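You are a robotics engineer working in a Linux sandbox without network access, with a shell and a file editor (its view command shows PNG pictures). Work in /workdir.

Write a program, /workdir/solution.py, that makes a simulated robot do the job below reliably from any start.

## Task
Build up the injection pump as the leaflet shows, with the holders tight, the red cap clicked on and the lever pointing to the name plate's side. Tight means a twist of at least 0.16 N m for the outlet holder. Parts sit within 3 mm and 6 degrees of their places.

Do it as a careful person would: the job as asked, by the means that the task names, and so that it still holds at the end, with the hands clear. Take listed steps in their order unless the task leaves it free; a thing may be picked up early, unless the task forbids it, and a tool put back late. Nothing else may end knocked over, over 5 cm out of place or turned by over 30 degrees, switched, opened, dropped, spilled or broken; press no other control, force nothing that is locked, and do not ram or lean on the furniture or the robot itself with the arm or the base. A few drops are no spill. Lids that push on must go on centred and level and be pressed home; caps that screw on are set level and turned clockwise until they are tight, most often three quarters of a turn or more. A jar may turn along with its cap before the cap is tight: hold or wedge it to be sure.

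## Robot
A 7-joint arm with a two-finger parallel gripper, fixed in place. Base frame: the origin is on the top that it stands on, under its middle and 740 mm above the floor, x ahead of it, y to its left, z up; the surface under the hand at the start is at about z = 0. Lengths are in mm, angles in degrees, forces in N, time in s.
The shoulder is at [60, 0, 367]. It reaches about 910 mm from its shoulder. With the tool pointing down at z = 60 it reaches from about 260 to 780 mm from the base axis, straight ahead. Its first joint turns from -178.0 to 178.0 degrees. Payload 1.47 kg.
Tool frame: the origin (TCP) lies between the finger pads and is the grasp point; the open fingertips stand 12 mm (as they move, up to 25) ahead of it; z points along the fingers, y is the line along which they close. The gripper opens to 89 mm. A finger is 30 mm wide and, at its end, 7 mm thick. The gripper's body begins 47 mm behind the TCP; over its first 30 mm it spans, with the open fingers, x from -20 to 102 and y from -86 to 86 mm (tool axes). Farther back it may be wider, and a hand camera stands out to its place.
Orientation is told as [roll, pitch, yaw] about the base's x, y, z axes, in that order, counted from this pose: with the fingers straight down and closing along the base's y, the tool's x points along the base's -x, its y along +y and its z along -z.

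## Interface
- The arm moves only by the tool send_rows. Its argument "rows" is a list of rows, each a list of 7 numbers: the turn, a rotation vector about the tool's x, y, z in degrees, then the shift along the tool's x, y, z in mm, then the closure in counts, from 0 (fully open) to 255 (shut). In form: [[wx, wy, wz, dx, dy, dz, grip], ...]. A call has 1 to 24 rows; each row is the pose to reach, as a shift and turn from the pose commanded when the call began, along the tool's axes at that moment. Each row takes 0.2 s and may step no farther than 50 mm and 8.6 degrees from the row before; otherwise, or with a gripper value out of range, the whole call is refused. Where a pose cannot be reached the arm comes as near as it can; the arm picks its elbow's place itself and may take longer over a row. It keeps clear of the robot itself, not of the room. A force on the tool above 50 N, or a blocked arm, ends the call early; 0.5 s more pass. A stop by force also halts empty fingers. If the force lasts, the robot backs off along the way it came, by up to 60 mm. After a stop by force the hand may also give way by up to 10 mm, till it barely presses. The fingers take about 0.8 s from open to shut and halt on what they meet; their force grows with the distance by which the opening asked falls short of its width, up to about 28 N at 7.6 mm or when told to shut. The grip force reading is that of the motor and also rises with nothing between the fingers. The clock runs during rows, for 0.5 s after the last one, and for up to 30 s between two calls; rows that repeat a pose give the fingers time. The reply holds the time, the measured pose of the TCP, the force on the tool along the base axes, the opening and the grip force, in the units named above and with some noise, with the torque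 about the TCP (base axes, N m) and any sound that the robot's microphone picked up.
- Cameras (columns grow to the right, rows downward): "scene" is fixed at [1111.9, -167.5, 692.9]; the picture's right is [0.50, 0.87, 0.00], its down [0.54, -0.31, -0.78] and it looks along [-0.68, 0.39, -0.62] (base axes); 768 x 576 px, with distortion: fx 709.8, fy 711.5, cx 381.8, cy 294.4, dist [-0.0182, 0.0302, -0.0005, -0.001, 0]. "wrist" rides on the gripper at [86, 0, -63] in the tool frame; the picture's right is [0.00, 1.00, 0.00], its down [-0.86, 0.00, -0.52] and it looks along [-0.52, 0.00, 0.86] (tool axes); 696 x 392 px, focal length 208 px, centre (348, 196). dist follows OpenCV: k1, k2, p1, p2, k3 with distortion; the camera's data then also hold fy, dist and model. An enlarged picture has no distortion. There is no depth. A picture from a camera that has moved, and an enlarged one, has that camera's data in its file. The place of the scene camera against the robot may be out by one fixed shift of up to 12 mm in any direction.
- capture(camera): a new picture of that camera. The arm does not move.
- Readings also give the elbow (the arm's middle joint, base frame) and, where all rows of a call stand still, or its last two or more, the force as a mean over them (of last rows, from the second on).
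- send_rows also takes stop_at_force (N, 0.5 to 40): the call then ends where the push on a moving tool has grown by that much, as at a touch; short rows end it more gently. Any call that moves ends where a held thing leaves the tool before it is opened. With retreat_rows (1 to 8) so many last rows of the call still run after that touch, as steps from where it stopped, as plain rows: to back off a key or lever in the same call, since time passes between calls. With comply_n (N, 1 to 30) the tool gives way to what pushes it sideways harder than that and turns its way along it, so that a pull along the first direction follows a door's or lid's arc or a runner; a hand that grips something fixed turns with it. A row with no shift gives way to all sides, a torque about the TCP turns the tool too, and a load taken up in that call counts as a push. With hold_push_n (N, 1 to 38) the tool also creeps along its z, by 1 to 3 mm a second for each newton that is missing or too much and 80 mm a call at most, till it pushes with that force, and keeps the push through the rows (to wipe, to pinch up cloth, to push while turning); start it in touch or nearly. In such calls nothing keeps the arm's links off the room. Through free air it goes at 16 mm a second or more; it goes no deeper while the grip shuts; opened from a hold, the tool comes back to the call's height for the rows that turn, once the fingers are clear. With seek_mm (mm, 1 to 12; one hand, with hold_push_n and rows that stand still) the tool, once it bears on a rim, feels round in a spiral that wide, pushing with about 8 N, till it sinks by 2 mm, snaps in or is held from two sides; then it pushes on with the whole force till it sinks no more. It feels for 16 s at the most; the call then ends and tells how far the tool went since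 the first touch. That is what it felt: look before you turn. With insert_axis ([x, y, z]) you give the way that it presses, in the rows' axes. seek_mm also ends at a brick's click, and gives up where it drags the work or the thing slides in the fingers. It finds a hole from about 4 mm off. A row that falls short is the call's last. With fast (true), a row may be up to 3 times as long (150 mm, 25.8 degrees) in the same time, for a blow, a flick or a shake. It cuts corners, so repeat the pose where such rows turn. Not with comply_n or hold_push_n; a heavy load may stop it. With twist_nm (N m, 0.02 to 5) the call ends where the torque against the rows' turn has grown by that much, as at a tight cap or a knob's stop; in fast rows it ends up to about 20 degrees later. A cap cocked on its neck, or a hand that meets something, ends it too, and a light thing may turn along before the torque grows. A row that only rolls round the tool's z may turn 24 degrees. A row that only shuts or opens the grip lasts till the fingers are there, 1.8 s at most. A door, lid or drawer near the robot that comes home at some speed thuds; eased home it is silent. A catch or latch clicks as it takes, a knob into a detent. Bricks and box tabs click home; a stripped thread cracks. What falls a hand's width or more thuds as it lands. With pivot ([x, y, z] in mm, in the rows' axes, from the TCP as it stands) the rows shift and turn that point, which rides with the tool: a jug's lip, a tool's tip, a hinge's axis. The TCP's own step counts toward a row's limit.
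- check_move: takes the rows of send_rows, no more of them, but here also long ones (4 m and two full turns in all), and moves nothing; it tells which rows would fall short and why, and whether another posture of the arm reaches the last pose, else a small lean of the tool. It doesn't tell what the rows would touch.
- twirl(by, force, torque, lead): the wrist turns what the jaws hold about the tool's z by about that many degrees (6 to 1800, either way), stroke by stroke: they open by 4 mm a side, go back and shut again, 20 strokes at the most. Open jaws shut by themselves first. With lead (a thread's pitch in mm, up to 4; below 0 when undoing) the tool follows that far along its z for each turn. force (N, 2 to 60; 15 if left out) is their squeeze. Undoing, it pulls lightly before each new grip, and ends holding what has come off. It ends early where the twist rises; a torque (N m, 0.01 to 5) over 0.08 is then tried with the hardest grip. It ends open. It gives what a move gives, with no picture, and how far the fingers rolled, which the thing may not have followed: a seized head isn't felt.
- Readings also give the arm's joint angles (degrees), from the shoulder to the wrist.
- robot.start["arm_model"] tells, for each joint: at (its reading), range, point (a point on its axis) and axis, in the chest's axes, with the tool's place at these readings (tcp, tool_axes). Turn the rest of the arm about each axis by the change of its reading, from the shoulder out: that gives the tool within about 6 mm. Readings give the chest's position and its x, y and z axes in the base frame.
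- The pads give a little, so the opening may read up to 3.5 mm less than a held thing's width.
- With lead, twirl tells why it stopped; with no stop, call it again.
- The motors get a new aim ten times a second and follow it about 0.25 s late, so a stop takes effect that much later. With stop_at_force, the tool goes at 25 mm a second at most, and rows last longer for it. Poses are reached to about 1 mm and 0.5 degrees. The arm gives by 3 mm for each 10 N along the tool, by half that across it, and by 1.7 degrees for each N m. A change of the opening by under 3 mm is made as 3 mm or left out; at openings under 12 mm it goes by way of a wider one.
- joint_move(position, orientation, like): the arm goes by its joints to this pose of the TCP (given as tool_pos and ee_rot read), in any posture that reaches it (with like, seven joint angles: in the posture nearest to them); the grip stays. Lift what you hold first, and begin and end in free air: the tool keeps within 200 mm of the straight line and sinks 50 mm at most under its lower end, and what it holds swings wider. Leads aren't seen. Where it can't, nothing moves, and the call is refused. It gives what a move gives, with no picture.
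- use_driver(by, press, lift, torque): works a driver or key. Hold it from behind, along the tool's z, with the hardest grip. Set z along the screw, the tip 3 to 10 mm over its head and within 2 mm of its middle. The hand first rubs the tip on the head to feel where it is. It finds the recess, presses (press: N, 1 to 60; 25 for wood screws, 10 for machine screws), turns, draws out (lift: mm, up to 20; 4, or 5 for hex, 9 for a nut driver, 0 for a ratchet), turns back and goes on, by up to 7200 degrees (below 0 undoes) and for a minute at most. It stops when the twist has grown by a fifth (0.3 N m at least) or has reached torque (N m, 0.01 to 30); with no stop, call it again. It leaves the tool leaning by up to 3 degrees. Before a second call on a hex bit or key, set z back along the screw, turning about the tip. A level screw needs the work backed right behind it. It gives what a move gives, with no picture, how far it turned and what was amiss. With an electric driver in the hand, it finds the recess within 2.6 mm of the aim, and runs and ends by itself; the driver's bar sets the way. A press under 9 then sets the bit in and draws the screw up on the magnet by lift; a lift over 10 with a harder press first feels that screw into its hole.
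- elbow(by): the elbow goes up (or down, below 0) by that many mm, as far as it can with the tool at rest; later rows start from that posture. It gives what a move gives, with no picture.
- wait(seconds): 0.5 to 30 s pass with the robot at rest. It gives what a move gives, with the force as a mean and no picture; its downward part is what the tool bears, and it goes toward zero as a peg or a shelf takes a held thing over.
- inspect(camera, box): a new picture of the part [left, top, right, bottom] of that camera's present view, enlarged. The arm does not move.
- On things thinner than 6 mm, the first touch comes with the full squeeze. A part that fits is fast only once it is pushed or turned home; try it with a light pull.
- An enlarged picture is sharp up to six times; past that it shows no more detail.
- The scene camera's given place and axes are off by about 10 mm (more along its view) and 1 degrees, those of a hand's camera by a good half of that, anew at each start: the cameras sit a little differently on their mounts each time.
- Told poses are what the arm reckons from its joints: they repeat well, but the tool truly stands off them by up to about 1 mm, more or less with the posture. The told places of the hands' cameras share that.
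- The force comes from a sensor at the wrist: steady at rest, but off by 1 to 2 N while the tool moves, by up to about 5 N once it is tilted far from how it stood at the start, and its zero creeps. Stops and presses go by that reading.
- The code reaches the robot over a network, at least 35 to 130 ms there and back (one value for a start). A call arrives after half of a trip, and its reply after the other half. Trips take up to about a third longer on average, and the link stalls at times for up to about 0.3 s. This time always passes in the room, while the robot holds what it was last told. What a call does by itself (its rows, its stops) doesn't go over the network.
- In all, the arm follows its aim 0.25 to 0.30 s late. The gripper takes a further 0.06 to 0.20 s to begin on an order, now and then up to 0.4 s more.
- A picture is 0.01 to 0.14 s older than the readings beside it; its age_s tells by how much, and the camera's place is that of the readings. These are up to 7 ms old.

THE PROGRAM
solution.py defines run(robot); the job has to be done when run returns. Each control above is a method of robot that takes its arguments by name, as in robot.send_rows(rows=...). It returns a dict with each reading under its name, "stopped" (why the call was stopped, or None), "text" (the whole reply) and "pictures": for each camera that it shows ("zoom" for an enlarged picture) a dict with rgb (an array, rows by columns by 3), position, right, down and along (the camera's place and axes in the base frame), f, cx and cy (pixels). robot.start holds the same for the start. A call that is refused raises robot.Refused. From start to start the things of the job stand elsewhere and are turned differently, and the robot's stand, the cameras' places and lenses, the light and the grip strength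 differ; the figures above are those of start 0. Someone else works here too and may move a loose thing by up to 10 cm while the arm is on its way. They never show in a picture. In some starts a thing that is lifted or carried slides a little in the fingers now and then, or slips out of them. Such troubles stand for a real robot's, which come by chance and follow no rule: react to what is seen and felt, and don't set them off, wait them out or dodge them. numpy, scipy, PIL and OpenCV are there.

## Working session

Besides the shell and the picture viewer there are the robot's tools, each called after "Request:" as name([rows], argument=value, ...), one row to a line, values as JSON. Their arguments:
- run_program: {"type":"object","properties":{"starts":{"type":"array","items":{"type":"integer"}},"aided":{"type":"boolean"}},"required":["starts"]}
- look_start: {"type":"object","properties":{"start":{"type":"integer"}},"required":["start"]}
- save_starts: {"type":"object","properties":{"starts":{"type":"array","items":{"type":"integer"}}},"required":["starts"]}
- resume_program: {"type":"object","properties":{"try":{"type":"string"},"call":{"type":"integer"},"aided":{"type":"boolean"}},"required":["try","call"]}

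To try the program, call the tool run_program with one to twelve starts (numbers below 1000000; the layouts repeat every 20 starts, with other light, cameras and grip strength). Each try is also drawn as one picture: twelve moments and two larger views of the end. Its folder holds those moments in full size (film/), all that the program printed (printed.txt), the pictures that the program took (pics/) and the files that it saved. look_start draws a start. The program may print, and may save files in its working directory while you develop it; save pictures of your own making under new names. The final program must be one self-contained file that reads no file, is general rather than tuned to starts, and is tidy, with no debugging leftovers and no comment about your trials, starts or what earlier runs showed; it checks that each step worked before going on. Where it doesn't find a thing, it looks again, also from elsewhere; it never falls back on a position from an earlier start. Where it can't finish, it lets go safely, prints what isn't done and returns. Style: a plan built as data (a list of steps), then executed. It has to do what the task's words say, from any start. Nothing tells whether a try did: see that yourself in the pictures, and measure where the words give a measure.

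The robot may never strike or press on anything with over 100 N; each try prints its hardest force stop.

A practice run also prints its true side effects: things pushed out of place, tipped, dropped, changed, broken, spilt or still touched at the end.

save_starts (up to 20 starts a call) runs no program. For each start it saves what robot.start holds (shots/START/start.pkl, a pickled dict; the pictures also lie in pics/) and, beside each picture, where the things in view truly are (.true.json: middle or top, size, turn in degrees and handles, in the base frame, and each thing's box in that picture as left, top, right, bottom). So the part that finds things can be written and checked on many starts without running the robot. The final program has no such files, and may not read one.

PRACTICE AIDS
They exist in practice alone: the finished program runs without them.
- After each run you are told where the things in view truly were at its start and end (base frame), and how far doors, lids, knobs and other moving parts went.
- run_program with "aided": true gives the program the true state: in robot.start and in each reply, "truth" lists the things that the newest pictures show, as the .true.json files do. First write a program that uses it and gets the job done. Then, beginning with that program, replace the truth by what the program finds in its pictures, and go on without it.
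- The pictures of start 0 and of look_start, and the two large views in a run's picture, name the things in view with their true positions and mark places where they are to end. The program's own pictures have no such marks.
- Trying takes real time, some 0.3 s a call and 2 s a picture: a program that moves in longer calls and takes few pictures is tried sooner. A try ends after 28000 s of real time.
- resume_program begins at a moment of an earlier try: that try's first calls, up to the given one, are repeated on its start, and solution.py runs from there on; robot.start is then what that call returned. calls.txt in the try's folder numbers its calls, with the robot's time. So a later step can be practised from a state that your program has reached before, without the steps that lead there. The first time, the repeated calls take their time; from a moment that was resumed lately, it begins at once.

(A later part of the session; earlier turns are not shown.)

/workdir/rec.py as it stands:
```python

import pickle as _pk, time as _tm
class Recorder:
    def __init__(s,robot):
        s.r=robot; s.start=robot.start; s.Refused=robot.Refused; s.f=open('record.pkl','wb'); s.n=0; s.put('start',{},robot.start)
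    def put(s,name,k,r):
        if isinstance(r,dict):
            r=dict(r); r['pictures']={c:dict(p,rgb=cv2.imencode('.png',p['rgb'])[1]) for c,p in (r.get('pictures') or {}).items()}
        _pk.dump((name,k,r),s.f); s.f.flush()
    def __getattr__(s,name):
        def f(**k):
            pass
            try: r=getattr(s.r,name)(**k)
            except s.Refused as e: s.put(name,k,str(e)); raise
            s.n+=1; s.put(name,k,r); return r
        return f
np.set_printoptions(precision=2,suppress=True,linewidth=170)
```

```bash
cd /workdir && cat build.sh && sh build.sh && wc -l src/*.py solution.py && ls runs | tail -20
```

```text
cd /workdir; cat src/[a-y]_*.py dbg.py rec.py ${1:-exp.py} > solution.py; python -c "import solution"
   252 src/a_geometry.py
   211 src/b_vision.py
   289 src/c_arm.py
   110 src/d_models.py
    98 src/e_camera.py
    20 src/f_plan.py
   317 src/g_bench.py
   196 src/h_grips.py
   374 src/i_fitter.py
  1909 solution.py
  3776 total
018_start8
019_start8
020_start10
020_start11
020_start12
020_start13
020_start14
020_start15
020_start16
020_start17
020_start18
020_start19
020_start9
021_start12
022_start10
022_start11
022_start2
022_start5
023_start5
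024_start10
```

```bash
cd /workdir && cat src/i_fitter.py
```

```text
# ---------------------------------------------------------- doing the job

class Handler:
    """Takes parts and puts them down."""

    def __init__(self, bench):
        self.bench, self.arm, self.camera = bench, bench.arm, bench.camera
        self.planner = Planner(bench)
        self.held_width, self.block_moved = None, False

    def reach(self, approach):
        """Takes the tool to the place above a working pose."""
        if not self.arm.travel(approach.above, approach.posture):
            self.planner.failed.append((approach.tool, np.inf))
            raise Trouble("no way leads there")

    def descend(self, tool):
        """Brings the empty hand down to a working pose, and gives up at a touch."""
        start = self.arm.pose
        for height, stride in ((8, 10), (0, 2)):
            goal = moved(tool, height * way_up(tool))
            if self.arm.line(goal, stride, stop_at_force=10) and norm(between(self.arm.pose, tool)[:3]) > 2.5:
                self.planner.failed.append((tool, 5))
                self.arm.line(start)
                raise Trouble("the hand met something on its way down")
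            if not self.arm.reading["stopped"]:
                self.arm.trim(goal)

    def leave(self, opening, rise):
        """Lets go and draws the hand up."""
        self.arm.held = None
        self.arm.grip(opening)
        self.arm.line(moved(self.arm.pose, rise * way_up(self.arm.pose)), 10)

    def grips_well(self):
        return -4.5 < self.arm.reading["grip_width"] - self.held_width < 2

    def check_grip(self):
        if not self.grips_well():
            raise Trouble("the part is not in the hand")

    def take(self, part, approach, width):
        """Takes a part; tells whether it did, which it does not where things have moved."""
        bench, hold = self.bench, inv(part.pose) @ approach.tool
        self.arm.grip(approach.opening)
        self.reach(approach)
        if not bench.measure(part):
            bench.loose.remove(part)
            bench.look_for_missing(part.middle)
            return False
        tool = part.pose @ hold
        if self.planner.gaps(tool[None], width, approach.opening, LIFT, bench.obstacles(but=part)).min() < LEAST_GAP:
            return False
        self.descend(tool)
        self.arm.grip(0)
        bench.loose.remove(part)
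        self.arm.held, self.held_width = replace(part, pose=inv(self.arm.pose) @ part.pose), width
        self.arm.held.pose = moved(self.arm.held.pose, (0, (inv(hold) - self.arm.held.pose)[1, 3], 0))
        note("grip", width, self.arm.reading["grip_width"], between(self.arm.pose, tool))  #DBG
        self.check_grip()
        self.arm.line(moved(self.arm.pose, LIFT * way_up(tool)), 8)
        self.check_grip()
        return True

    def bring(self, goal):
        """Carries the held part to above the goal; gives the approach and the pose that it will give the part."""
        arm = self.arm
        for _ in range(6):
            planned = arm.held.pose
            approach, = self.planner.deliveries(arm.held.kind, inv(planned)[None], self.held_width, goal, spare=0)
            if not approach:
                break
            note("bring %.1f tilt %.0f" % (approach.cost, angle(approach.tool[:3, 2], -UP)), approach.posture.round())  #DBG
            if not arm.travel(approach.above, approach.posture):
                self.planner.failed.append((approach.tool, np.inf))
                continue
            self.check_grip()
            self.bench.measure_load()
            aim = approach.tool @ planned
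            tool = aim @ inv(arm.held.pose)
            gaps = self.planner.gaps(tool[None], self.held_width, approach.opening, goal.rise, self.bench.obstacles())
            if gaps.min() > LEAST_GAP and norm(between(tool, approach.tool)[3:]) < 12:
                return approach, aim
        raise Trouble("the part cannot be put in place as it is held")

    def lower(self, aim, start, force=8.0):
        """Lowers the held part toward a pose, gently from the height start; gives the height that is left."""
        tool = aim @ inv(self.arm.held.pose)
        if not self.arm.line(moved(tool, start * UP), 8, stop_at_force=force):
            self.arm.trim(moved(tool, start * UP))
            self.arm.line(tool, 2, stop_at_force=force, comply_n=2)
        self.check_grip()
        note("lower", (self.arm.reading["stopped"] or "")[:30], self.arm.pose[:3, 3] - tool[:3, 3], self.arm.reading["contact_force"])  #DBG
        return self.arm.pose[2, 3] - tool[2, 3]

    def set_down(self, goal):
        """Puts the held part on the bench."""
        approach, aim = self.bring(goal)
        self.lower(aim, 8, force=5)
        part = replace(self.arm.held, pose=aim)
        self.leave(approach.opening, approach.rise)
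        self.bench.loose.append(part)

    def resting_poses(self, kind):
        """Poses for a part on free spots of the bench, each way of lying or standing in turn."""
        spots = list(self.bench.free_spots())[:2]
        for tilt, height in kind.rests[:1] + [rest for rest in kind.rests[1:] if 45 < rest[0] < 135]:
            pose = shift(z=height) @ turn("y", tilt)
            spins = range(0, 360 if tilt % 180 or not kind.round else 1, 45)
            for spot in spots:
                yield from spun(kind.shape, moved(pose, (spot - Thing(kind.shape, pose).middle) * (1, 1, 0)), spins)

    def plan_relay(self, part, goal):
        """A place on the bench to which a part can be taken, and from which it can go on to the goal."""
        for pose in self.resting_poses(part.kind):
            stop = Goal([pose])
            pickup = self.planner.pickup(part, stop)
            if pickup and self.planner.pickup(replace(part, pose=pose), goal, without=part):
                return part, pickup, stop

    def plan_clearing(self, part):
        """A way to take a neighbour of the part out of its way."""
        for other in sorted(self.bench.loose, key=lambda other: norm(other.middle - part.middle)):
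            if other is not part and norm(other.middle - part.middle) < 130 and other.middle[2] < 35:
                stop = Goal(list(self.resting_poses(other.kind))[:8])
                pickup = stop.poses and self.planner.pickup(other, stop)
                if pickup:
                    return other, pickup, stop

    def plan_move(self, parts, goal):
        """The next part to move, how to take it and where it goes: to the goal if that can be."""
        for part in parts:
            pickup = self.planner.pickup(part, goal)
            if pickup:
                return part, pickup, goal
        for part in parts:
            move = self.plan_relay(part, goal) or self.plan_clearing(part)
            if move:
                return move

    def slide(self, thing, strokes, force):
        """Slides a thing along the bench under the shut fingertips; tells whether there was a way."""
        arm, plan = self.arm, self.planner.drag(thing, strokes)
        if plan:
            approach, stroke = plan
            note("drag", thing.kind and thing.kind.name, thing.middle.round(), stroke.round(), approach.tool[:3, 3] - thing.middle, approach.tool[:3, 2])  #DBG
            self.planner.slid.append(stroke)
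            arm.grip(0)
            self.reach(approach)
            self.descend(moved(approach.tool, 10 * UP))
            arm.line(moved(approach.tool, -12 * UP), 2, stop_at_force=0.8 * force)
            arm.line(moved(arm.pose, stroke), 2, hold_push_n=force, insert_axis=arm.downward)
            note("dragged", arm.pose[:3, 3] - approach.tool[:3, 3], arm.reading["contact_force"], arm.reading["stopped"])  #DBG
            self.leave(0, LIFT)
            arm.grip(FULL_OPENING / 2)
        return bool(plan)

    def make_room(self, parts):
        """Frees one of the parts, which cannot be gripped where they are. The block is moved once at most."""
        for part in parts:
            if not self.block_moved and self.slide(self.bench.block, self.planner.block_strokes(part), 25):
                self.block_moved = True
                return self.bench.survey()
            if self.slide(part, self.planner.strokes(part), 14 if part.kind.heavy else 5):
                self.bench.loose.remove(part)
                return self.bench.look_for_missing(part.middle + self.planner.slid[-1] / 2)
        raise Trouble(f"the {parts[0].kind.name} cannot be gripped where it is")

    def fetch(self, kind, goal):
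        """Ends with a part of this kind in the hand, held so that it can be taken to the goal."""
        for _ in range(10):
            parts = [part for part in self.bench.loose if part.kind is kind]
            if not parts:
                raise Trouble(f"no {kind.name} is to be seen")
            move = self.plan_move(sorted(parts, key=lambda part: abs(norm(part.middle[:2]) - 480)), goal)
            if not move:
                self.make_room(parts)
                continue
            part, pickup, stop = move
            note("take", part.kind.name, part.middle.round(), "direct" if stop is goal else "RELAY", "cost %.1f tilt %.0f/%.0f w%.0f" % (pickup[0].cost, angle(pickup[0].tool[:3, 2], -UP), angle(pickup[0].tool[:3, 2], -part.pose[:3, 2]), pickup[1]))  #DBG
            if self.take(part, *pickup):
                if stop is goal:
                    return
                self.set_down(stop)
        raise Trouble(f"the {kind.name} could not be taken")

    def free_hand(self):
        """Leaves the hand empty and above the bench, with any part that it held put down."""
        arm = self.arm
        if arm.held and self.grips_well():
            poses = list(self.resting_poses(arm.held.kind))
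            try:
                return self.set_down(Goal(poses[::max(1, len(poses) // 12)], (0, 6)))
            except Trouble:
                if self.grips_well():
                    arm.line(moved(arm.pose, -arm.pose[2, 3] * UP), 8, stop_at_force=5)
        if arm.held:
            self.leave(arm.width + 8, 50)


class Fitter(Handler):
    """Carries out the steps of the plan."""
    HOLDER_TORQUE = 0.25
    ATTEMPTS = 6

    def __init__(self, bench):
        super().__init__(bench)
        self.done = set()

    def feel_in(self, aim):
        """Feels for the seat with a part that has met its rim; gives the height that is left."""
        arm = self.arm
        arm.send([np.zeros(6)] * 6, hold_push_n=6, seek_mm=3, insert_axis=arm.downward)
        self.check_grip()
        note("seek", arm.reading["stopped"], (arm.pose @ arm.held.pose)[:3, 3] - aim[:3, 3])  #DBG
        self.bench.measure_load()
        return (arm.pose @ arm.held.pose)[2, 3] - aim[2, 3]

    def insert(self, step, goal):
        """Sets the held part into its seat and lets go of it."""
        kind, bench = step.kind, self.bench
        seat = bench.pump.pose @ step.seat
        for _ in range(4):
            approach, aim = self.bring(goal)
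            drop = aim[2, 3] - seat[2, 3]
            aim = bench.pump_from_here(seat[:3, 3] + kind.entry * UP) @ inv(bench.pump.pose) @ aim
            guided = kind.drop + 2.5 - drop
            if self.lower(aim, kind.entry + 4 - drop) < guided or self.feel_in(aim) < guided:
                return self.leave(approach.opening, max(approach.rise, 60))
            self.arm.line(moved(self.arm.pose, (approach.above[2, 3] - self.arm.pose[2, 3]) * UP), 8)
        raise Trouble(f"the {kind.name} does not go in")

    def height_in_seat(self, step):
        """How high the step's part stands above its seat, as seen from here; None if it is not there."""
        kind, bench = step.kind, self.bench
        seat = bench.pump_from_here((bench.pump.pose @ step.seat)[:3, 3] + kind.entry * UP) @ step.seat
        view = self.camera.picture(seat[:3, 3] + (kind.shape.high[2] - 8) * UP, 32)
        covers = bench.covers(but=bench.fitted.get(step))
        heights = np.r_[0, np.arange(-10 if kind.heavy else -3, min(kind.entry, 18), 0.5)]
        guess = likeliest(view, kind.shape, np.array([moved(seat, height * UP) for height in heights]), covers)
        share, pose = refine([view], kind.shape, guess, (0.5, 0.5, 1, 1.5, 1.5, 2), covers)
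        off = between(seat, pose)
        note("seated %.2f" % share, off)  #DBG
        coloured = evidence(view, Thing(kind.shape, pose, kind), covers).colour > 0.15
        if not coloured: note("not coloured")  #DBG
        if share > 0.45 and coloured and norm(off[:2]) < 2.5 and norm(off[3:]) < 5:
            return off[2]

    def work_on_top(self, step, depth, width):
        """Takes the tool above a part in its seat, pointing down; gives the approach that puts the fingertips at a depth."""
        top = self.bench.pump.pose @ step.seat @ shift(z=step.kind.shape.high[2] - depth + fingertip(width))
        tools = np.array([top @ turn("z", spin) @ FINGERS_DOWN for spin in range(0, 360, 30)])
        approach, = self.planner.approaches(tools[None], 0, width, 45, self.bench.fitted[step])
        if not approach:
            raise Trouble(f"the top of the {step.kind.name} is out of reach")
        self.reach(approach)
        return approach

    def press(self, step, height, force):
        """Pushes a part home with the shut fingertips."""
        self.arm.grip(0)
        approach = self.work_on_top(step, -height, 0)
        tool = self.bench.pump_from_here(approach.tool[:3, 3]) @ inv(self.bench.pump.pose) @ approach.tool
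        self.descend(moved(tool, 4 * UP))
        self.arm.line(moved(tool, -(height + 0.35 * force) * UP), 1, stop_at_force=force)
        note("press", self.arm.pose[:3, 3] - tool[:3, 3], self.arm.reading["contact_force"], self.arm.reading["text"].split("chest axes")[1][60:].replace("\n", " | "))  #DBG
        self.arm.line(moved(tool, 55 * UP), 10)
        self.arm.grip(50)
        self.note_seat(step)

    def tighten(self, step, height):
        """Screws a holder down by its hexagon."""
        self.arm.grip(44)
        approach = self.work_on_top(step, 32 - height, 33)
        self.descend(self.bench.pump_from_here(approach.tool[:3, 3]) @ inv(self.bench.pump.pose) @ approach.tool)
        for _ in range(3):
            reply = self.arm.call("twirl", by=1800, force=25, torque=self.HOLDER_TORQUE, lead=1.5)
            note("twirl", reply["stopped"], reply["fingers rolled"], reply["strokes"], reply["torque"])  #DBG
            if reply["stopped"]:
                break
        self.leave(44, 70)
        self.note_seat(step)
        if "torque" not in (reply["stopped"] or ""):
            raise Trouble("the holder does not get tight")

    def place(self, step):
        kind, seat = step.kind, self.bench.pump.pose @ step.seat
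        goal = Goal([seat], sorted({0, kind.drop / 2, kind.drop}), kind.entry + 22)
        self.fetch(kind, goal)
        self.insert(step, goal)
        self.note_seat(step)

    def note_seat(self, step):
        """Books the step's part as fitted, at the height where it is seen, or as missing."""
        height = self.height_in_seat(step)
        if height is None:
            self.bench.fitted.pop(step, None)
            self.done.discard(step)
        else:
            self.bench.fitted[step] = Thing(step.kind.shape, self.bench.pump.pose @ step.seat @ shift(z=height), step.kind)

    def height(self, step):
        if step not in self.bench.fitted:
            raise Trouble(f"the {step.kind.name} is not in its seat")
        return (inv(self.bench.pump.pose @ step.seat) @ self.bench.fitted[step].pose)[2, 3]

    def carry_out(self, step):
        if step not in self.bench.fitted:
            self.place(step)
        if step.finish == "tighten":
            self.tighten(step, self.height(step))
        elif step.finish == "press" or self.height(step) > 1.5:
            self.press(step, self.height(step), 40 if step.finish == "press" else 20)
        if self.height(step) > (-5 if step.finish == "tighten" else 1.5):
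            raise Trouble(f"the {step.kind.name} is not home")
        self.done.add(step)
        self.planner = Planner(self.bench)

    def review(self):
        """Looks the pump over: is the topmost part in each place still there, or the next one there already?"""
        bench = self.bench
        for place in sorted({tuple(step.seat[:2, 3]) for step in PLAN}):
            stack = [step for step in PLAN if tuple(step.seat[:2, 3]) == place]
            count = sum(step in bench.fitted for step in stack)
            spot = bench.at(*place, stack[max(count - 1, 0)].seat[2, 3] + 30)
            if not self.camera.face(spot, 230, slants=(34, 48, 17), side=-bench.pump.pose[:3, 1]):
                raise Trouble("the pump cannot be looked over")
            for step in stack[:count + 1][::-1]:
                self.note_seat(step)
                if step in bench.fitted:
                    break

    def recover(self):
        """After a trouble: frees the hand and finds out anew where things are."""
        where = self.arm.pose[:3, 3] * (1, 1, 0)
        self.free_hand()
        if distance([self.bench.pump], where + 30 * UP, far=100) < 60:
            self.review()
        self.bench.look_for_missing(where)

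    def next_step(self):
        return next((step for step in PLAN if step not in self.done), None)

    def work(self):
        """Carries out the steps in their order; one that goes wrong is tried again."""
        troubles, troubled = dict.fromkeys(PLAN, 0), False
        while (step := self.next_step()) and troubles[step] < self.ATTEMPTS:
            try:
                if not self.bench.block:
                    self.bench.explore()
                elif troubled:
                    self.recover()
                else:
                    note("==", step.name, "t=%.0f" % self.arm.reading["time"])  #DBG
                    snap(self)  #DBG
                    self.carry_out(step)
                if not self.next_step():
                    self.review()
                troubled = False
            except (Trouble, self.arm.robot.Refused) as trouble:
                print(f"{step.name}: {trouble}")
                note("TROUBLE", trouble)  #DBG
                troubles[step] += 1
                troubled = True


def run(robot):
    fitter = Fitter(Bench(robot))
    fitter.work()
    fitter.free_hand()
    undone = [step.name for step in PLAN if step not in fitter.done]
    print(f"Not done: {', '.join(undone)}." if undone else "The pump is built up.")
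```

```bash
cd /workdir && cat src/a_geometry.py src/b_vision.py
```

```text
"""Builds up the in-line injection pump as its leaflet shows.

Every thing is a solid model. The models' edges are matched to pictures of the
wrist camera to find, measure and check the parts, and the same models keep the
hand and the arm clear of the room. Lengths are in mm, angles in degrees, and a
pose is a 4 x 4 matrix in the robot's base frame.
"""
from contextlib import contextmanager
from dataclasses import dataclass, field, replace
from functools import lru_cache

import cv2
import numpy as np
from numpy.linalg import inv, norm
from scipy.optimize import least_squares
from scipy.spatial.transform import Rotation

UP = np.array([0.0, 0.0, 1.0])
FINGERS_DOWN = np.diag([-1.0, 1.0, -1.0, 1.0])


class Trouble(Exception):
    """A step did not work out; it may be tried again."""


# ------------------------------------------------------------------ poses

def shift(x=0.0, y=0.0, z=0.0):
    pose = np.eye(4)
    pose[:3, 3] = x, y, z
    return pose


def turn(axes, degrees):
    pose = np.eye(4)
    pose[:3, :3] = Rotation.from_euler(axes, degrees, degrees=True).as_matrix()
    return pose


def twist(six):
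    """The pose for a shift (first three numbers) and a rotation vector, or the poses for a list of them."""
    six = np.array(six, float)
    pose = np.tile(np.eye(4), six.shape[:-1] + (1, 1))
    pose[..., :3, 3] = six[..., :3]
    pose[..., :3, :3] = Rotation.from_rotvec(six[..., 3:], degrees=True).as_matrix()
    return pose


def between(start, end):
    """The shift and rotation vector from one pose to another, in the first one's axes."""
    step = inv(start) @ end
    return np.r_[step[:3, 3], Rotation.from_matrix(step[:3, :3]).as_rotvec(degrees=True)]


def moved(poses, by):
    poses = np.array(poses)
    poses[..., :3, 3] += by
    return poses


def carry(poses, points):
    """Points as they stand after one pose, or after each of many."""
    return points @ poses[..., :3, :3].swapaxes(-1, -2) + poses[..., None, :3, 3]


def unit(vectors):
    return vectors / (norm(vectors, axis=-1, keepdims=True) + 1e-12)


def angle(a, b):
    return np.degrees(np.arccos(np.clip(np.sum(unit(a) * unit(b), -1), -1, 1)))


def grid(*axes):
    return np.stack(np.meshgrid(*axes, indexing="ij"), -1).reshape(-1, len(axes)).astype(float)


def spaced(low, high, spacing):
    return np.linspace(low, high, int(np.ceil(abs(high - low) / spacing)) + 1)


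# ----------------------------------------------------------------- solids

class Box:
    """A box along the axes. Only exact pieces are used to measure a pose."""

    def __init__(self, x, y, z, exact=False):
        self.low, self.high = np.sort(np.array([x, y, z], float)).T
        self.exact = exact

    def distance(self, points):
        out = np.maximum(self.low - points, points - self.high)
        return norm(np.maximum(out, 0), axis=-1) + np.minimum(out.max(-1), 0)

    def surface(self, spacing):
        points = grid(*(spaced(a, b, spacing) for a, b in zip(self.low, self.high)))
        return points[self.distance(points) > -1e-6]

    def edges(self, eye, spacing):
        for axis in range(3):
            values = list(zip(self.low, self.high))
            ticks = spaced(*values[axis], spacing)
            values[axis] = (ticks[1:] + ticks[:-1]) / 2
            points = grid(*values)
            yield points, np.tile(np.eye(3)[axis], (len(points), 1))


class Lathe:
    """An outline of (radius, height) pairs, turned about an upright axis."""
    CELL = 0.1

    def __init__(self, outline, at=(0, 0), exact=True):
        self.outline = np.array(outline, float)
        self.foot = np.array([*at, 0.0])
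        self.exact = exact
        radius, bottom, top = self.outline[:, 0].max(), self.outline[:, 1].min(), self.outline[:, 1].max()
        self.low = self.foot + (-radius, -radius, bottom)
        self.high = self.foot + (radius, radius, top)
        self.corner = np.array([0, bottom - 1])
        self.last_cell = np.round(np.array([radius + 1, top - bottom + 2]) / self.CELL)
        inside = np.zeros(self.last_cell[::-1].astype(int) + 1, np.uint8)
        cv2.fillPoly(inside, [np.round((self.outline - self.corner) / self.CELL).astype(np.int32)], 1)
        self.field = self.CELL * (cv2.distanceTransform(1 - inside, cv2.DIST_L2, 5)
                                  - cv2.distanceTransform(inside, cv2.DIST_L2, 5) + inside)

    def distance(self, points):
        x, y, z = np.moveaxis(points - self.foot, -1, 0)
        wanted = (np.stack([np.hypot(x, y), z], -1) - self.corner) / self.CELL
        cell = np.clip(wanted, 0, self.last_cell)
        index = (cell + 0.5).astype(int)
        value, beyond = self.field[index[..., 1], index[..., 0]], norm(wanted - cell, axis=-1) * self.CELL
        return np.where(beyond > 0, np.hypot(np.maximum(value - 1, 0), beyond + 1), value)

    def ring(self, radius, height, spacing):
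        turns = spaced(0, 2 * np.pi, min(spacing / max(radius, 0.1), 0.6))[1:] + 0.03
        out = np.c_[np.cos(turns), np.sin(turns), 0 * turns]
        return self.foot + radius * out + height * UP, np.cross(UP, out)

    def surface(self, spacing):
        return np.vstack([self.ring(*(a + share * (b - a)), spacing)[0]
                          for a, b in zip(self.outline, self.outline[1:])
                          for share in spaced(0, 1, spacing / norm(b - a))[1:]])

    def edges(self, eye, spacing):
        x, y, _ = eye - self.foot
        for radius, height in self.outline:
            if radius:
                yield self.ring(radius, height, spacing)
        for (radius, bottom), (other, top) in zip(self.outline, self.outline[1:]):
            if radius == other and top - bottom > 2.5 and np.hypot(x, y) > radius:
                heights = spaced(bottom + 0.5, top - 0.5, spacing)
                for side in (-1, 1):
                    limb = np.arctan2(y, x) + side * np.arccos(radius / np.hypot(x, y))
                    yield (self.foot + grid([radius * np.cos(limb)], [radius * np.sin(limb)], heights),
                           np.tile(UP, (len(heights), 1)))


def cylinder(radius, bottom, top, at=(0, 0), exact=False):
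    return Lathe([(0, bottom), (radius, bottom), (radius, top), (0, top)], at, exact)


class Placed:
    """A piece set at a pose within a larger shape."""

    def __init__(self, piece, pose):
        self.piece, self.pose, self.exact = piece, pose, piece.exact
        corners = carry(pose, grid(*zip(piece.low, piece.high)))
        self.low, self.high = corners.min(0), corners.max(0)

    def distance(self, points):
        return self.piece.distance(carry(inv(self.pose), points))

    def surface(self, spacing):
        return carry(self.pose, self.piece.surface(spacing))

    def edges(self, eye, spacing):
        for points, along in self.piece.edges(carry(inv(self.pose), eye[None])[0], spacing):
            yield carry(self.pose, points), along @ self.pose[:3, :3].T


class Shape:
    """A union of boxes and lathed pieces."""
    FAR = 30.0

    def __init__(self, *pieces):
        self.pieces = pieces
        self.low = np.min([piece.low for piece in pieces], 0)
        self.high = np.max([piece.high for piece in pieces], 0)
        self.middle = (self.low + self.high) / 2
        self.radius = norm(self.high - self.low) / 2
        self.corners = grid(*zip(self.low, self.high))

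    def distance(self, points, far=FAR):
        """Signed distances of a list of points, capped at far."""
        result = np.full(len(points), far)
        for piece in self.pieces:
            near = within(points, piece.low - far, piece.high + far)
            result[near] = np.minimum(result[near], piece.distance(points[near]))
        return result

    @lru_cache(maxsize=None)
    def surface(self, spacing=5.0):
        return np.vstack([piece.surface(spacing) for piece in self.pieces])

    def edges(self, eye, spacing, exact):
        """The edge points that show from the eye, and the edges' directions there."""
        found = [edge for piece in self.pieces if piece.exact or not exact for edge in piece.edges(eye, spacing)]
        points, along = (np.vstack(column) for column in zip(*found))
        shown = ~hidden(points, eye, [Thing(self, np.eye(4))], min(2 * self.radius, 120))
        return points[shown], along[shown]


def within(points, low, high):
    """The numbers of the points that lie in a box."""
    index = np.flatnonzero((points[:, 2] < high[2]) & (points[:, 2] > low[2]))
    for axis in (0, 1):
        values = points[index, axis]
        index = index[(values > low[axis]) & (values < high[axis])]
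    return index


@dataclass(eq=False)
class Thing:
    shape: Shape
    pose: np.ndarray
    kind: object = None

    @property
    def middle(self):
        return carry(self.pose, self.shape.middle[None])[0]


def distance(things, points, far=Shape.FAR):
    """For points in an array of any form, the distance to the nearest thing."""
    flat = points.reshape(-1, 3)
    result = np.full(len(flat), far)
    for thing in things:
        corners = carry(thing.pose, thing.shape.corners)
        near = within(flat, corners.min(0) - far, corners.max(0) + far)
        if len(near):
            local = carry(inv(thing.pose), flat[near])
            result[near] = np.minimum(result[near], thing.shape.distance(local, far))
    return result.reshape(points.shape[:-1])


def hidden(points, eye, things, reach):
    """Which points have one of the things on their way to the eye."""
    steps = np.r_[0.4, 0.9, 1.6, 2.6, np.arange(4, max(reach, 5), 3.0)]
    rays = points[:, None] + steps[:, None] * unit(eye - points)[:, None]
    return (distance(things, rays, far=0.5) < -0.15).any(1)


# ----------------------------------------------------------------- vision

class View:
    """A picture and the pose of its camera (x right, y down, z along)."""

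    def __init__(self, picture, pose, gains=1.0):
        self.pose, self.eye, self.focal = pose, pose[:3, 3], picture["f"]
        self.centre = np.array([picture["cx"], picture["cy"]]) - 0.5
        self.image = cv2.GaussianBlur((picture["rgb"] * gains).astype(np.float32), (0, 0), 0.8)
        self.size = np.array(self.image.shape[1::-1])

    def project(self, points):
        local = (points - self.eye) @ self.pose[:3, :3]
        return self.focal * local[..., :2] / np.maximum(local[..., 2:], 1) + self.centre

    def scale(self, point):
        """Pixels to the mm at a point."""
        return self.focal / max((point - self.eye) @ self.pose[:3, 2], 1)

    def shows(self, points, border=3):
        pixels = self.project(points)
        return ((pixels > border) & (pixels < self.size - border)).all(-1)

    def onto(self, pixels, point, normal=UP):
        """Where the rays of pixels meet a plane."""
        rays = np.insert((pixels - self.centre) / self.focal, 2, 1, -1) @ self.pose[:3, :3].T
        return self.eye + rays * ((point - self.eye) @ normal / (rays @ normal))[..., None]

    def colours(self, points, image=None):
        """What the picture, or another image of its size, holds at a table of points."""
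        image = self.image if image is None else image
        return cv2.remap(image, self.project(points).astype(np.float32), None, cv2.INTER_LINEAR)

    def sees(self, points, covers):
        """Which of the points lie in the picture with nothing in front of them."""
        shown = self.shows(points)
        if shown.any():
            depth = min(norm(points[shown] - self.eye, axis=1).min() - 40, 200)
            shown[shown] = ~hidden(points[shown], self.eye, covers, depth)
        return shown

    def silhouettes(self, things):
        mask = np.zeros(self.image.shape[:2], np.float32)
        for thing in things:
            for piece in thing.shape.pieces:
                points = carry(thing.pose, piece.surface(max(4, norm(piece.high - piece.low) / 12)))
                points = points[(points - self.eye) @ self.pose[:3, 2] > 25]
                if len(points):
                    cv2.fillConvexPoly(mask, cv2.convexHull(np.round(self.project(points)).astype(np.int32)), 1)
        return mask

    def patch(self, point, cell, half, tint):
        """Maps of the edges and of a tint round a point, in cells of so many mm; and their zoom."""
        zoom = 1 / (cell * self.scale(point))
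        warp, size = np.c_[zoom * np.eye(2), half - zoom * self.project(point)], (2 * half + 1,) * 2
        image = cv2.warpAffine(cv2.GaussianBlur(self.image, (0, 0), 0.6 / zoom), warp, size,
                               borderMode=cv2.BORDER_REPLICATE)
        maps = np.dstack([edge_directions(image), likeness(image, tint) if tint else np.zeros(size)])
        inside = cv2.warpAffine(np.ones(self.image.shape[:2], np.float32), warp, size)
        return (maps * inside[..., None]).astype(np.float32), zoom

    def outline(self, shape, pose, spacing, exact):
        """A shape's visible edge points in its own axes, their pixels, and the edges' normals there."""
        points, along = shape.edges(carry(inv(pose), self.eye[None])[0], spacing, exact)
        pixels = self.project(carry(pose, points))
        tangents = unit(self.project(carry(pose, points + 0.05 * along)) - pixels)
        cells = np.round(pixels / (spacing * self.scale(pose[:3, 3])))
        kept = slice(None) if exact else np.unique(cells, axis=0, return_index=True)[1]
        return points[kept], pixels[kept], tangents[kept, ::-1] * (1, -1)

    def edges_across(self, pixels, normals, reach):
        """How far along each normal the nearest clear edge lies, and whether there is one."""
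        steps = np.arange(-int(reach) - 2, int(reach) + 3)
        profile = 0
        for aside in (-1.5, 0, 1.5):
            at = pixels[:, None] + steps[:, None] * normals[:, None] + aside * (normals[:, None, ::-1] * (1, -1))
            profile = profile + cv2.remap(self.image, at.astype(np.float32), None, cv2.INTER_LINEAR,
                                          borderMode=cv2.BORDER_REPLICATE) / 3
        slope = norm(profile[:, 2:] - profile[:, :-2], axis=2) / 2
        before, here, after = slope[:, :-2], slope[:, 1:-1], slope[:, 2:]
        peaks = np.where((here >= before) & (here >= after), here * np.exp(-(steps[2:-2] / reach) ** 2), 0)
        best = np.arange(len(pixels)), peaks.argmax(1)
        between_pixels = 0.5 * (before - after) / np.minimum(before - 2 * here + after, -1e-6)
        return steps[2:-2][best[1]] + between_pixels[best], peaks[best] > 1.5


def edge_directions(patch):
    """For each pixel, the doubled angle of the edge there as a vector that grows to 1 with its contrast."""
    dx, dy = (cv2.Sobel(patch, cv2.CV_32F, *order, scale=1 / 8) for order in ((1, 0), (0, 1)))
    xx, yy, xy = (dx * dx).sum(2), (dy * dy).sum(2), (dx * dy).sum(2)
    grain = np.percentile((xx + yy)[::3, ::3], 30)
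    return np.dstack([xx - yy, 2 * xy]) / (xx + yy + 6 + 6 * min(grain, 3))[..., None]


def doubled(normals):
    return np.c_[normals[:, 0] ** 2 - normals[:, 1] ** 2, 2 * normals.prod(1), np.zeros(len(normals))]


def likeness(image, tint):
    """How near each pixel comes to a tint, from 0 to 1."""
    logs = np.log(image + 4)
    return np.exp(-(norm(logs[..., ::2] - logs[..., 1:2] - tint, axis=-1) / (0.14 + 0.42 * norm(tint))) ** 2)


def search(view, shape, poses, reach, cell, tint=None, normal=UP):
    """Slides the shape in each of the poses along a plane; gives the best score and the pose with it.

    The score tells how well the edges agree and, with a tint, how much of the shape has that colour.
    """
    middle = Thing(shape, poses[0]).middle
    inner, slack = int(1.3 * shape.radius / cell) + 3, int(reach / cell) + 1
    maps, zoom = view.patch(middle, cell, inner + slack, tint)
    anchor, best = view.project(middle), (-1, poses[0])
    for pose in poses:
        _, pixels, normals = view.outline(shape, pose, 2 * cell, exact=False)
        body = view.project(carry(pose, shape.surface())) if tint else anchor[None]
        template = np.zeros((2 * inner + 1, 2 * inner + 1, 3), np.float32)
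        for at, weights in ((pixels, doubled(normals)), (body, np.tile([0, 0, 0.5], (len(body), 1)))):
            column, row = np.clip(np.round(zoom * (at - anchor)).astype(int) + inner, 0, 2 * inner).T
            np.add.at(template, (row, column), weights / len(at))
        _, score, _, place = cv2.minMaxLoc(cv2.matchTemplate(maps, template, cv2.TM_CCORR))
        if score > best[0]:
            spot = Thing(shape, pose).middle
            found = view.onto(view.project(spot) + (np.array(place) - slack) / zoom, spot, normal)
            best = score, moved(pose, found - spot)
    return best


@dataclass
class Evidence:
    """What a picture says about a part that is thought to be there."""
    shown: float = 0.0    # the share of its edges that can be seen
    length: float = 0.0   # their length
    edges: float = 0.0    # how well the picture's edges follow them, up to 1
    colour: float = 0.0   # how much of it has its colour, up to 1


def evidence(view, part, covers, cell=0.7):
    points, pixels, normals = view.outline(part.shape, part.pose, 1.5, exact=False)
    body = carry(part.pose, part.shape.surface(4.0))
    shown, body = view.sees(carry(part.pose, points), covers), body[view.sees(body, covers)]
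    if shown.sum() < 10 or not len(body):
        return Evidence()
    half = int(1.4 * part.shape.radius / cell)
    maps, zoom = view.patch(part.middle, cell, half, part.kind.tint)
    on_edges, on_body = (cv2.remap(maps, (zoom * (at[None] - view.project(part.middle)) + half).astype(np.float32),
                                   None, cv2.INTER_LINEAR)[0] for at in (pixels[shown], view.project(body)))
    return Evidence(shown.mean(), 1.5 * shown.sum(), (on_edges * doubled(normals[shown])).sum(1).mean(),
                    on_body[:, 2].mean())


def likeliest(view, shape, poses, covers, cell=0.6):
    """Of many poses close to the first, the one whose edges the picture follows best."""
    points, _, normals = view.outline(shape, poses[0], 1.5, exact=True)
    shown = view.sees(carry(poses[0], points), covers)
    if shown.sum() < 10:
        return poses[0]
    middle, half = Thing(shape, poses[0]).middle, int((1.4 * shape.radius + 20) / cell)
    maps, zoom = view.patch(middle, cell, half, None)
    at = zoom * (view.project(carry(poses, points[shown])) - view.project(middle)) + half
    scores = (cv2.remap(maps, at.astype(np.float32), None, cv2.INTER_LINEAR) * doubled(normals[shown])).sum(-1)
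    return poses[scores.mean(1).argmax()]


def steps_to(limit, step):
    """Values from 0 out to the limit on either side."""
    return np.array(sorted(np.arange(-(limit // step), limit // step + 1) * step, key=abs))


def best_of(fits):
    return max(fits, key=lambda fit: fit[0])


def about_middle(shape, pose, changes, axes=np.eye(4)):
    """The pose after each of the changes, which act along the given axes at the shape's middle."""
    frame = moved(axes, Thing(shape, pose).middle - axes[:3, 3])
    return frame @ np.array(changes) @ inv(frame) @ pose


def refine(views, shape, pose, leeway, covers=(), axes=np.eye(4), reaches=(1.5, 0.9, 0.5, 0.3)):
    """Fits a pose to the pictures' edges; gives the share of the shape's edges that were found, and the pose.

    Leeway tells how far the pose may be off: three shifts and three turns along the given axes.
    """
    prior = np.diag(np.array(leeway, float) ** -2)
    change, fitted, share = np.zeros(6), pose, 0.0
    for reach in reaches:
        nudged = about_middle(shape, pose, [twist(change + 0.01 * nudge) for nudge in np.eye(6)], axes)
        rows = []
        for view in views:
            scale = view.scale(Thing(shape, pose).middle)
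            points, pixels, normals = view.outline(shape, fitted, max(1.2, 3 / scale), exact=True)
            shown = view.sees(carry(fitted, points), covers)
            if shown.any():
                points, pixels, normals = points[shown], pixels[shown], normals[shown]
                offsets, found = view.edges_across(pixels, normals, max(1.5, reach * scale))
                slopes = ((view.project(carry(nudged, points)) - pixels) * normals).sum(-1).T / 0.01
                rows.append(np.c_[np.c_[slopes, offsets] / max(0.4, reach * scale / 3), found])
        if sum(map(len, rows)) < 20:
            return 0.0, pose
        rows = np.vstack(rows)
        slopes, offsets, found, step = rows[:, :6], rows[:, 6], rows[:, 7], np.zeros(6)
        for _ in range(8):
            weighted = slopes.T * found / (1 + (offsets - slopes @ step) ** 2) * min(1, 40 / len(rows))
            step = np.linalg.solve(weighted @ slopes + prior, weighted @ offsets - prior @ change)
        change = change + step
        fitted = about_middle(shape, pose, [twist(change)], axes)[0]
        share = float(np.mean(found * (abs(offsets - slopes @ step) < 2)))
    return share, fitted
```

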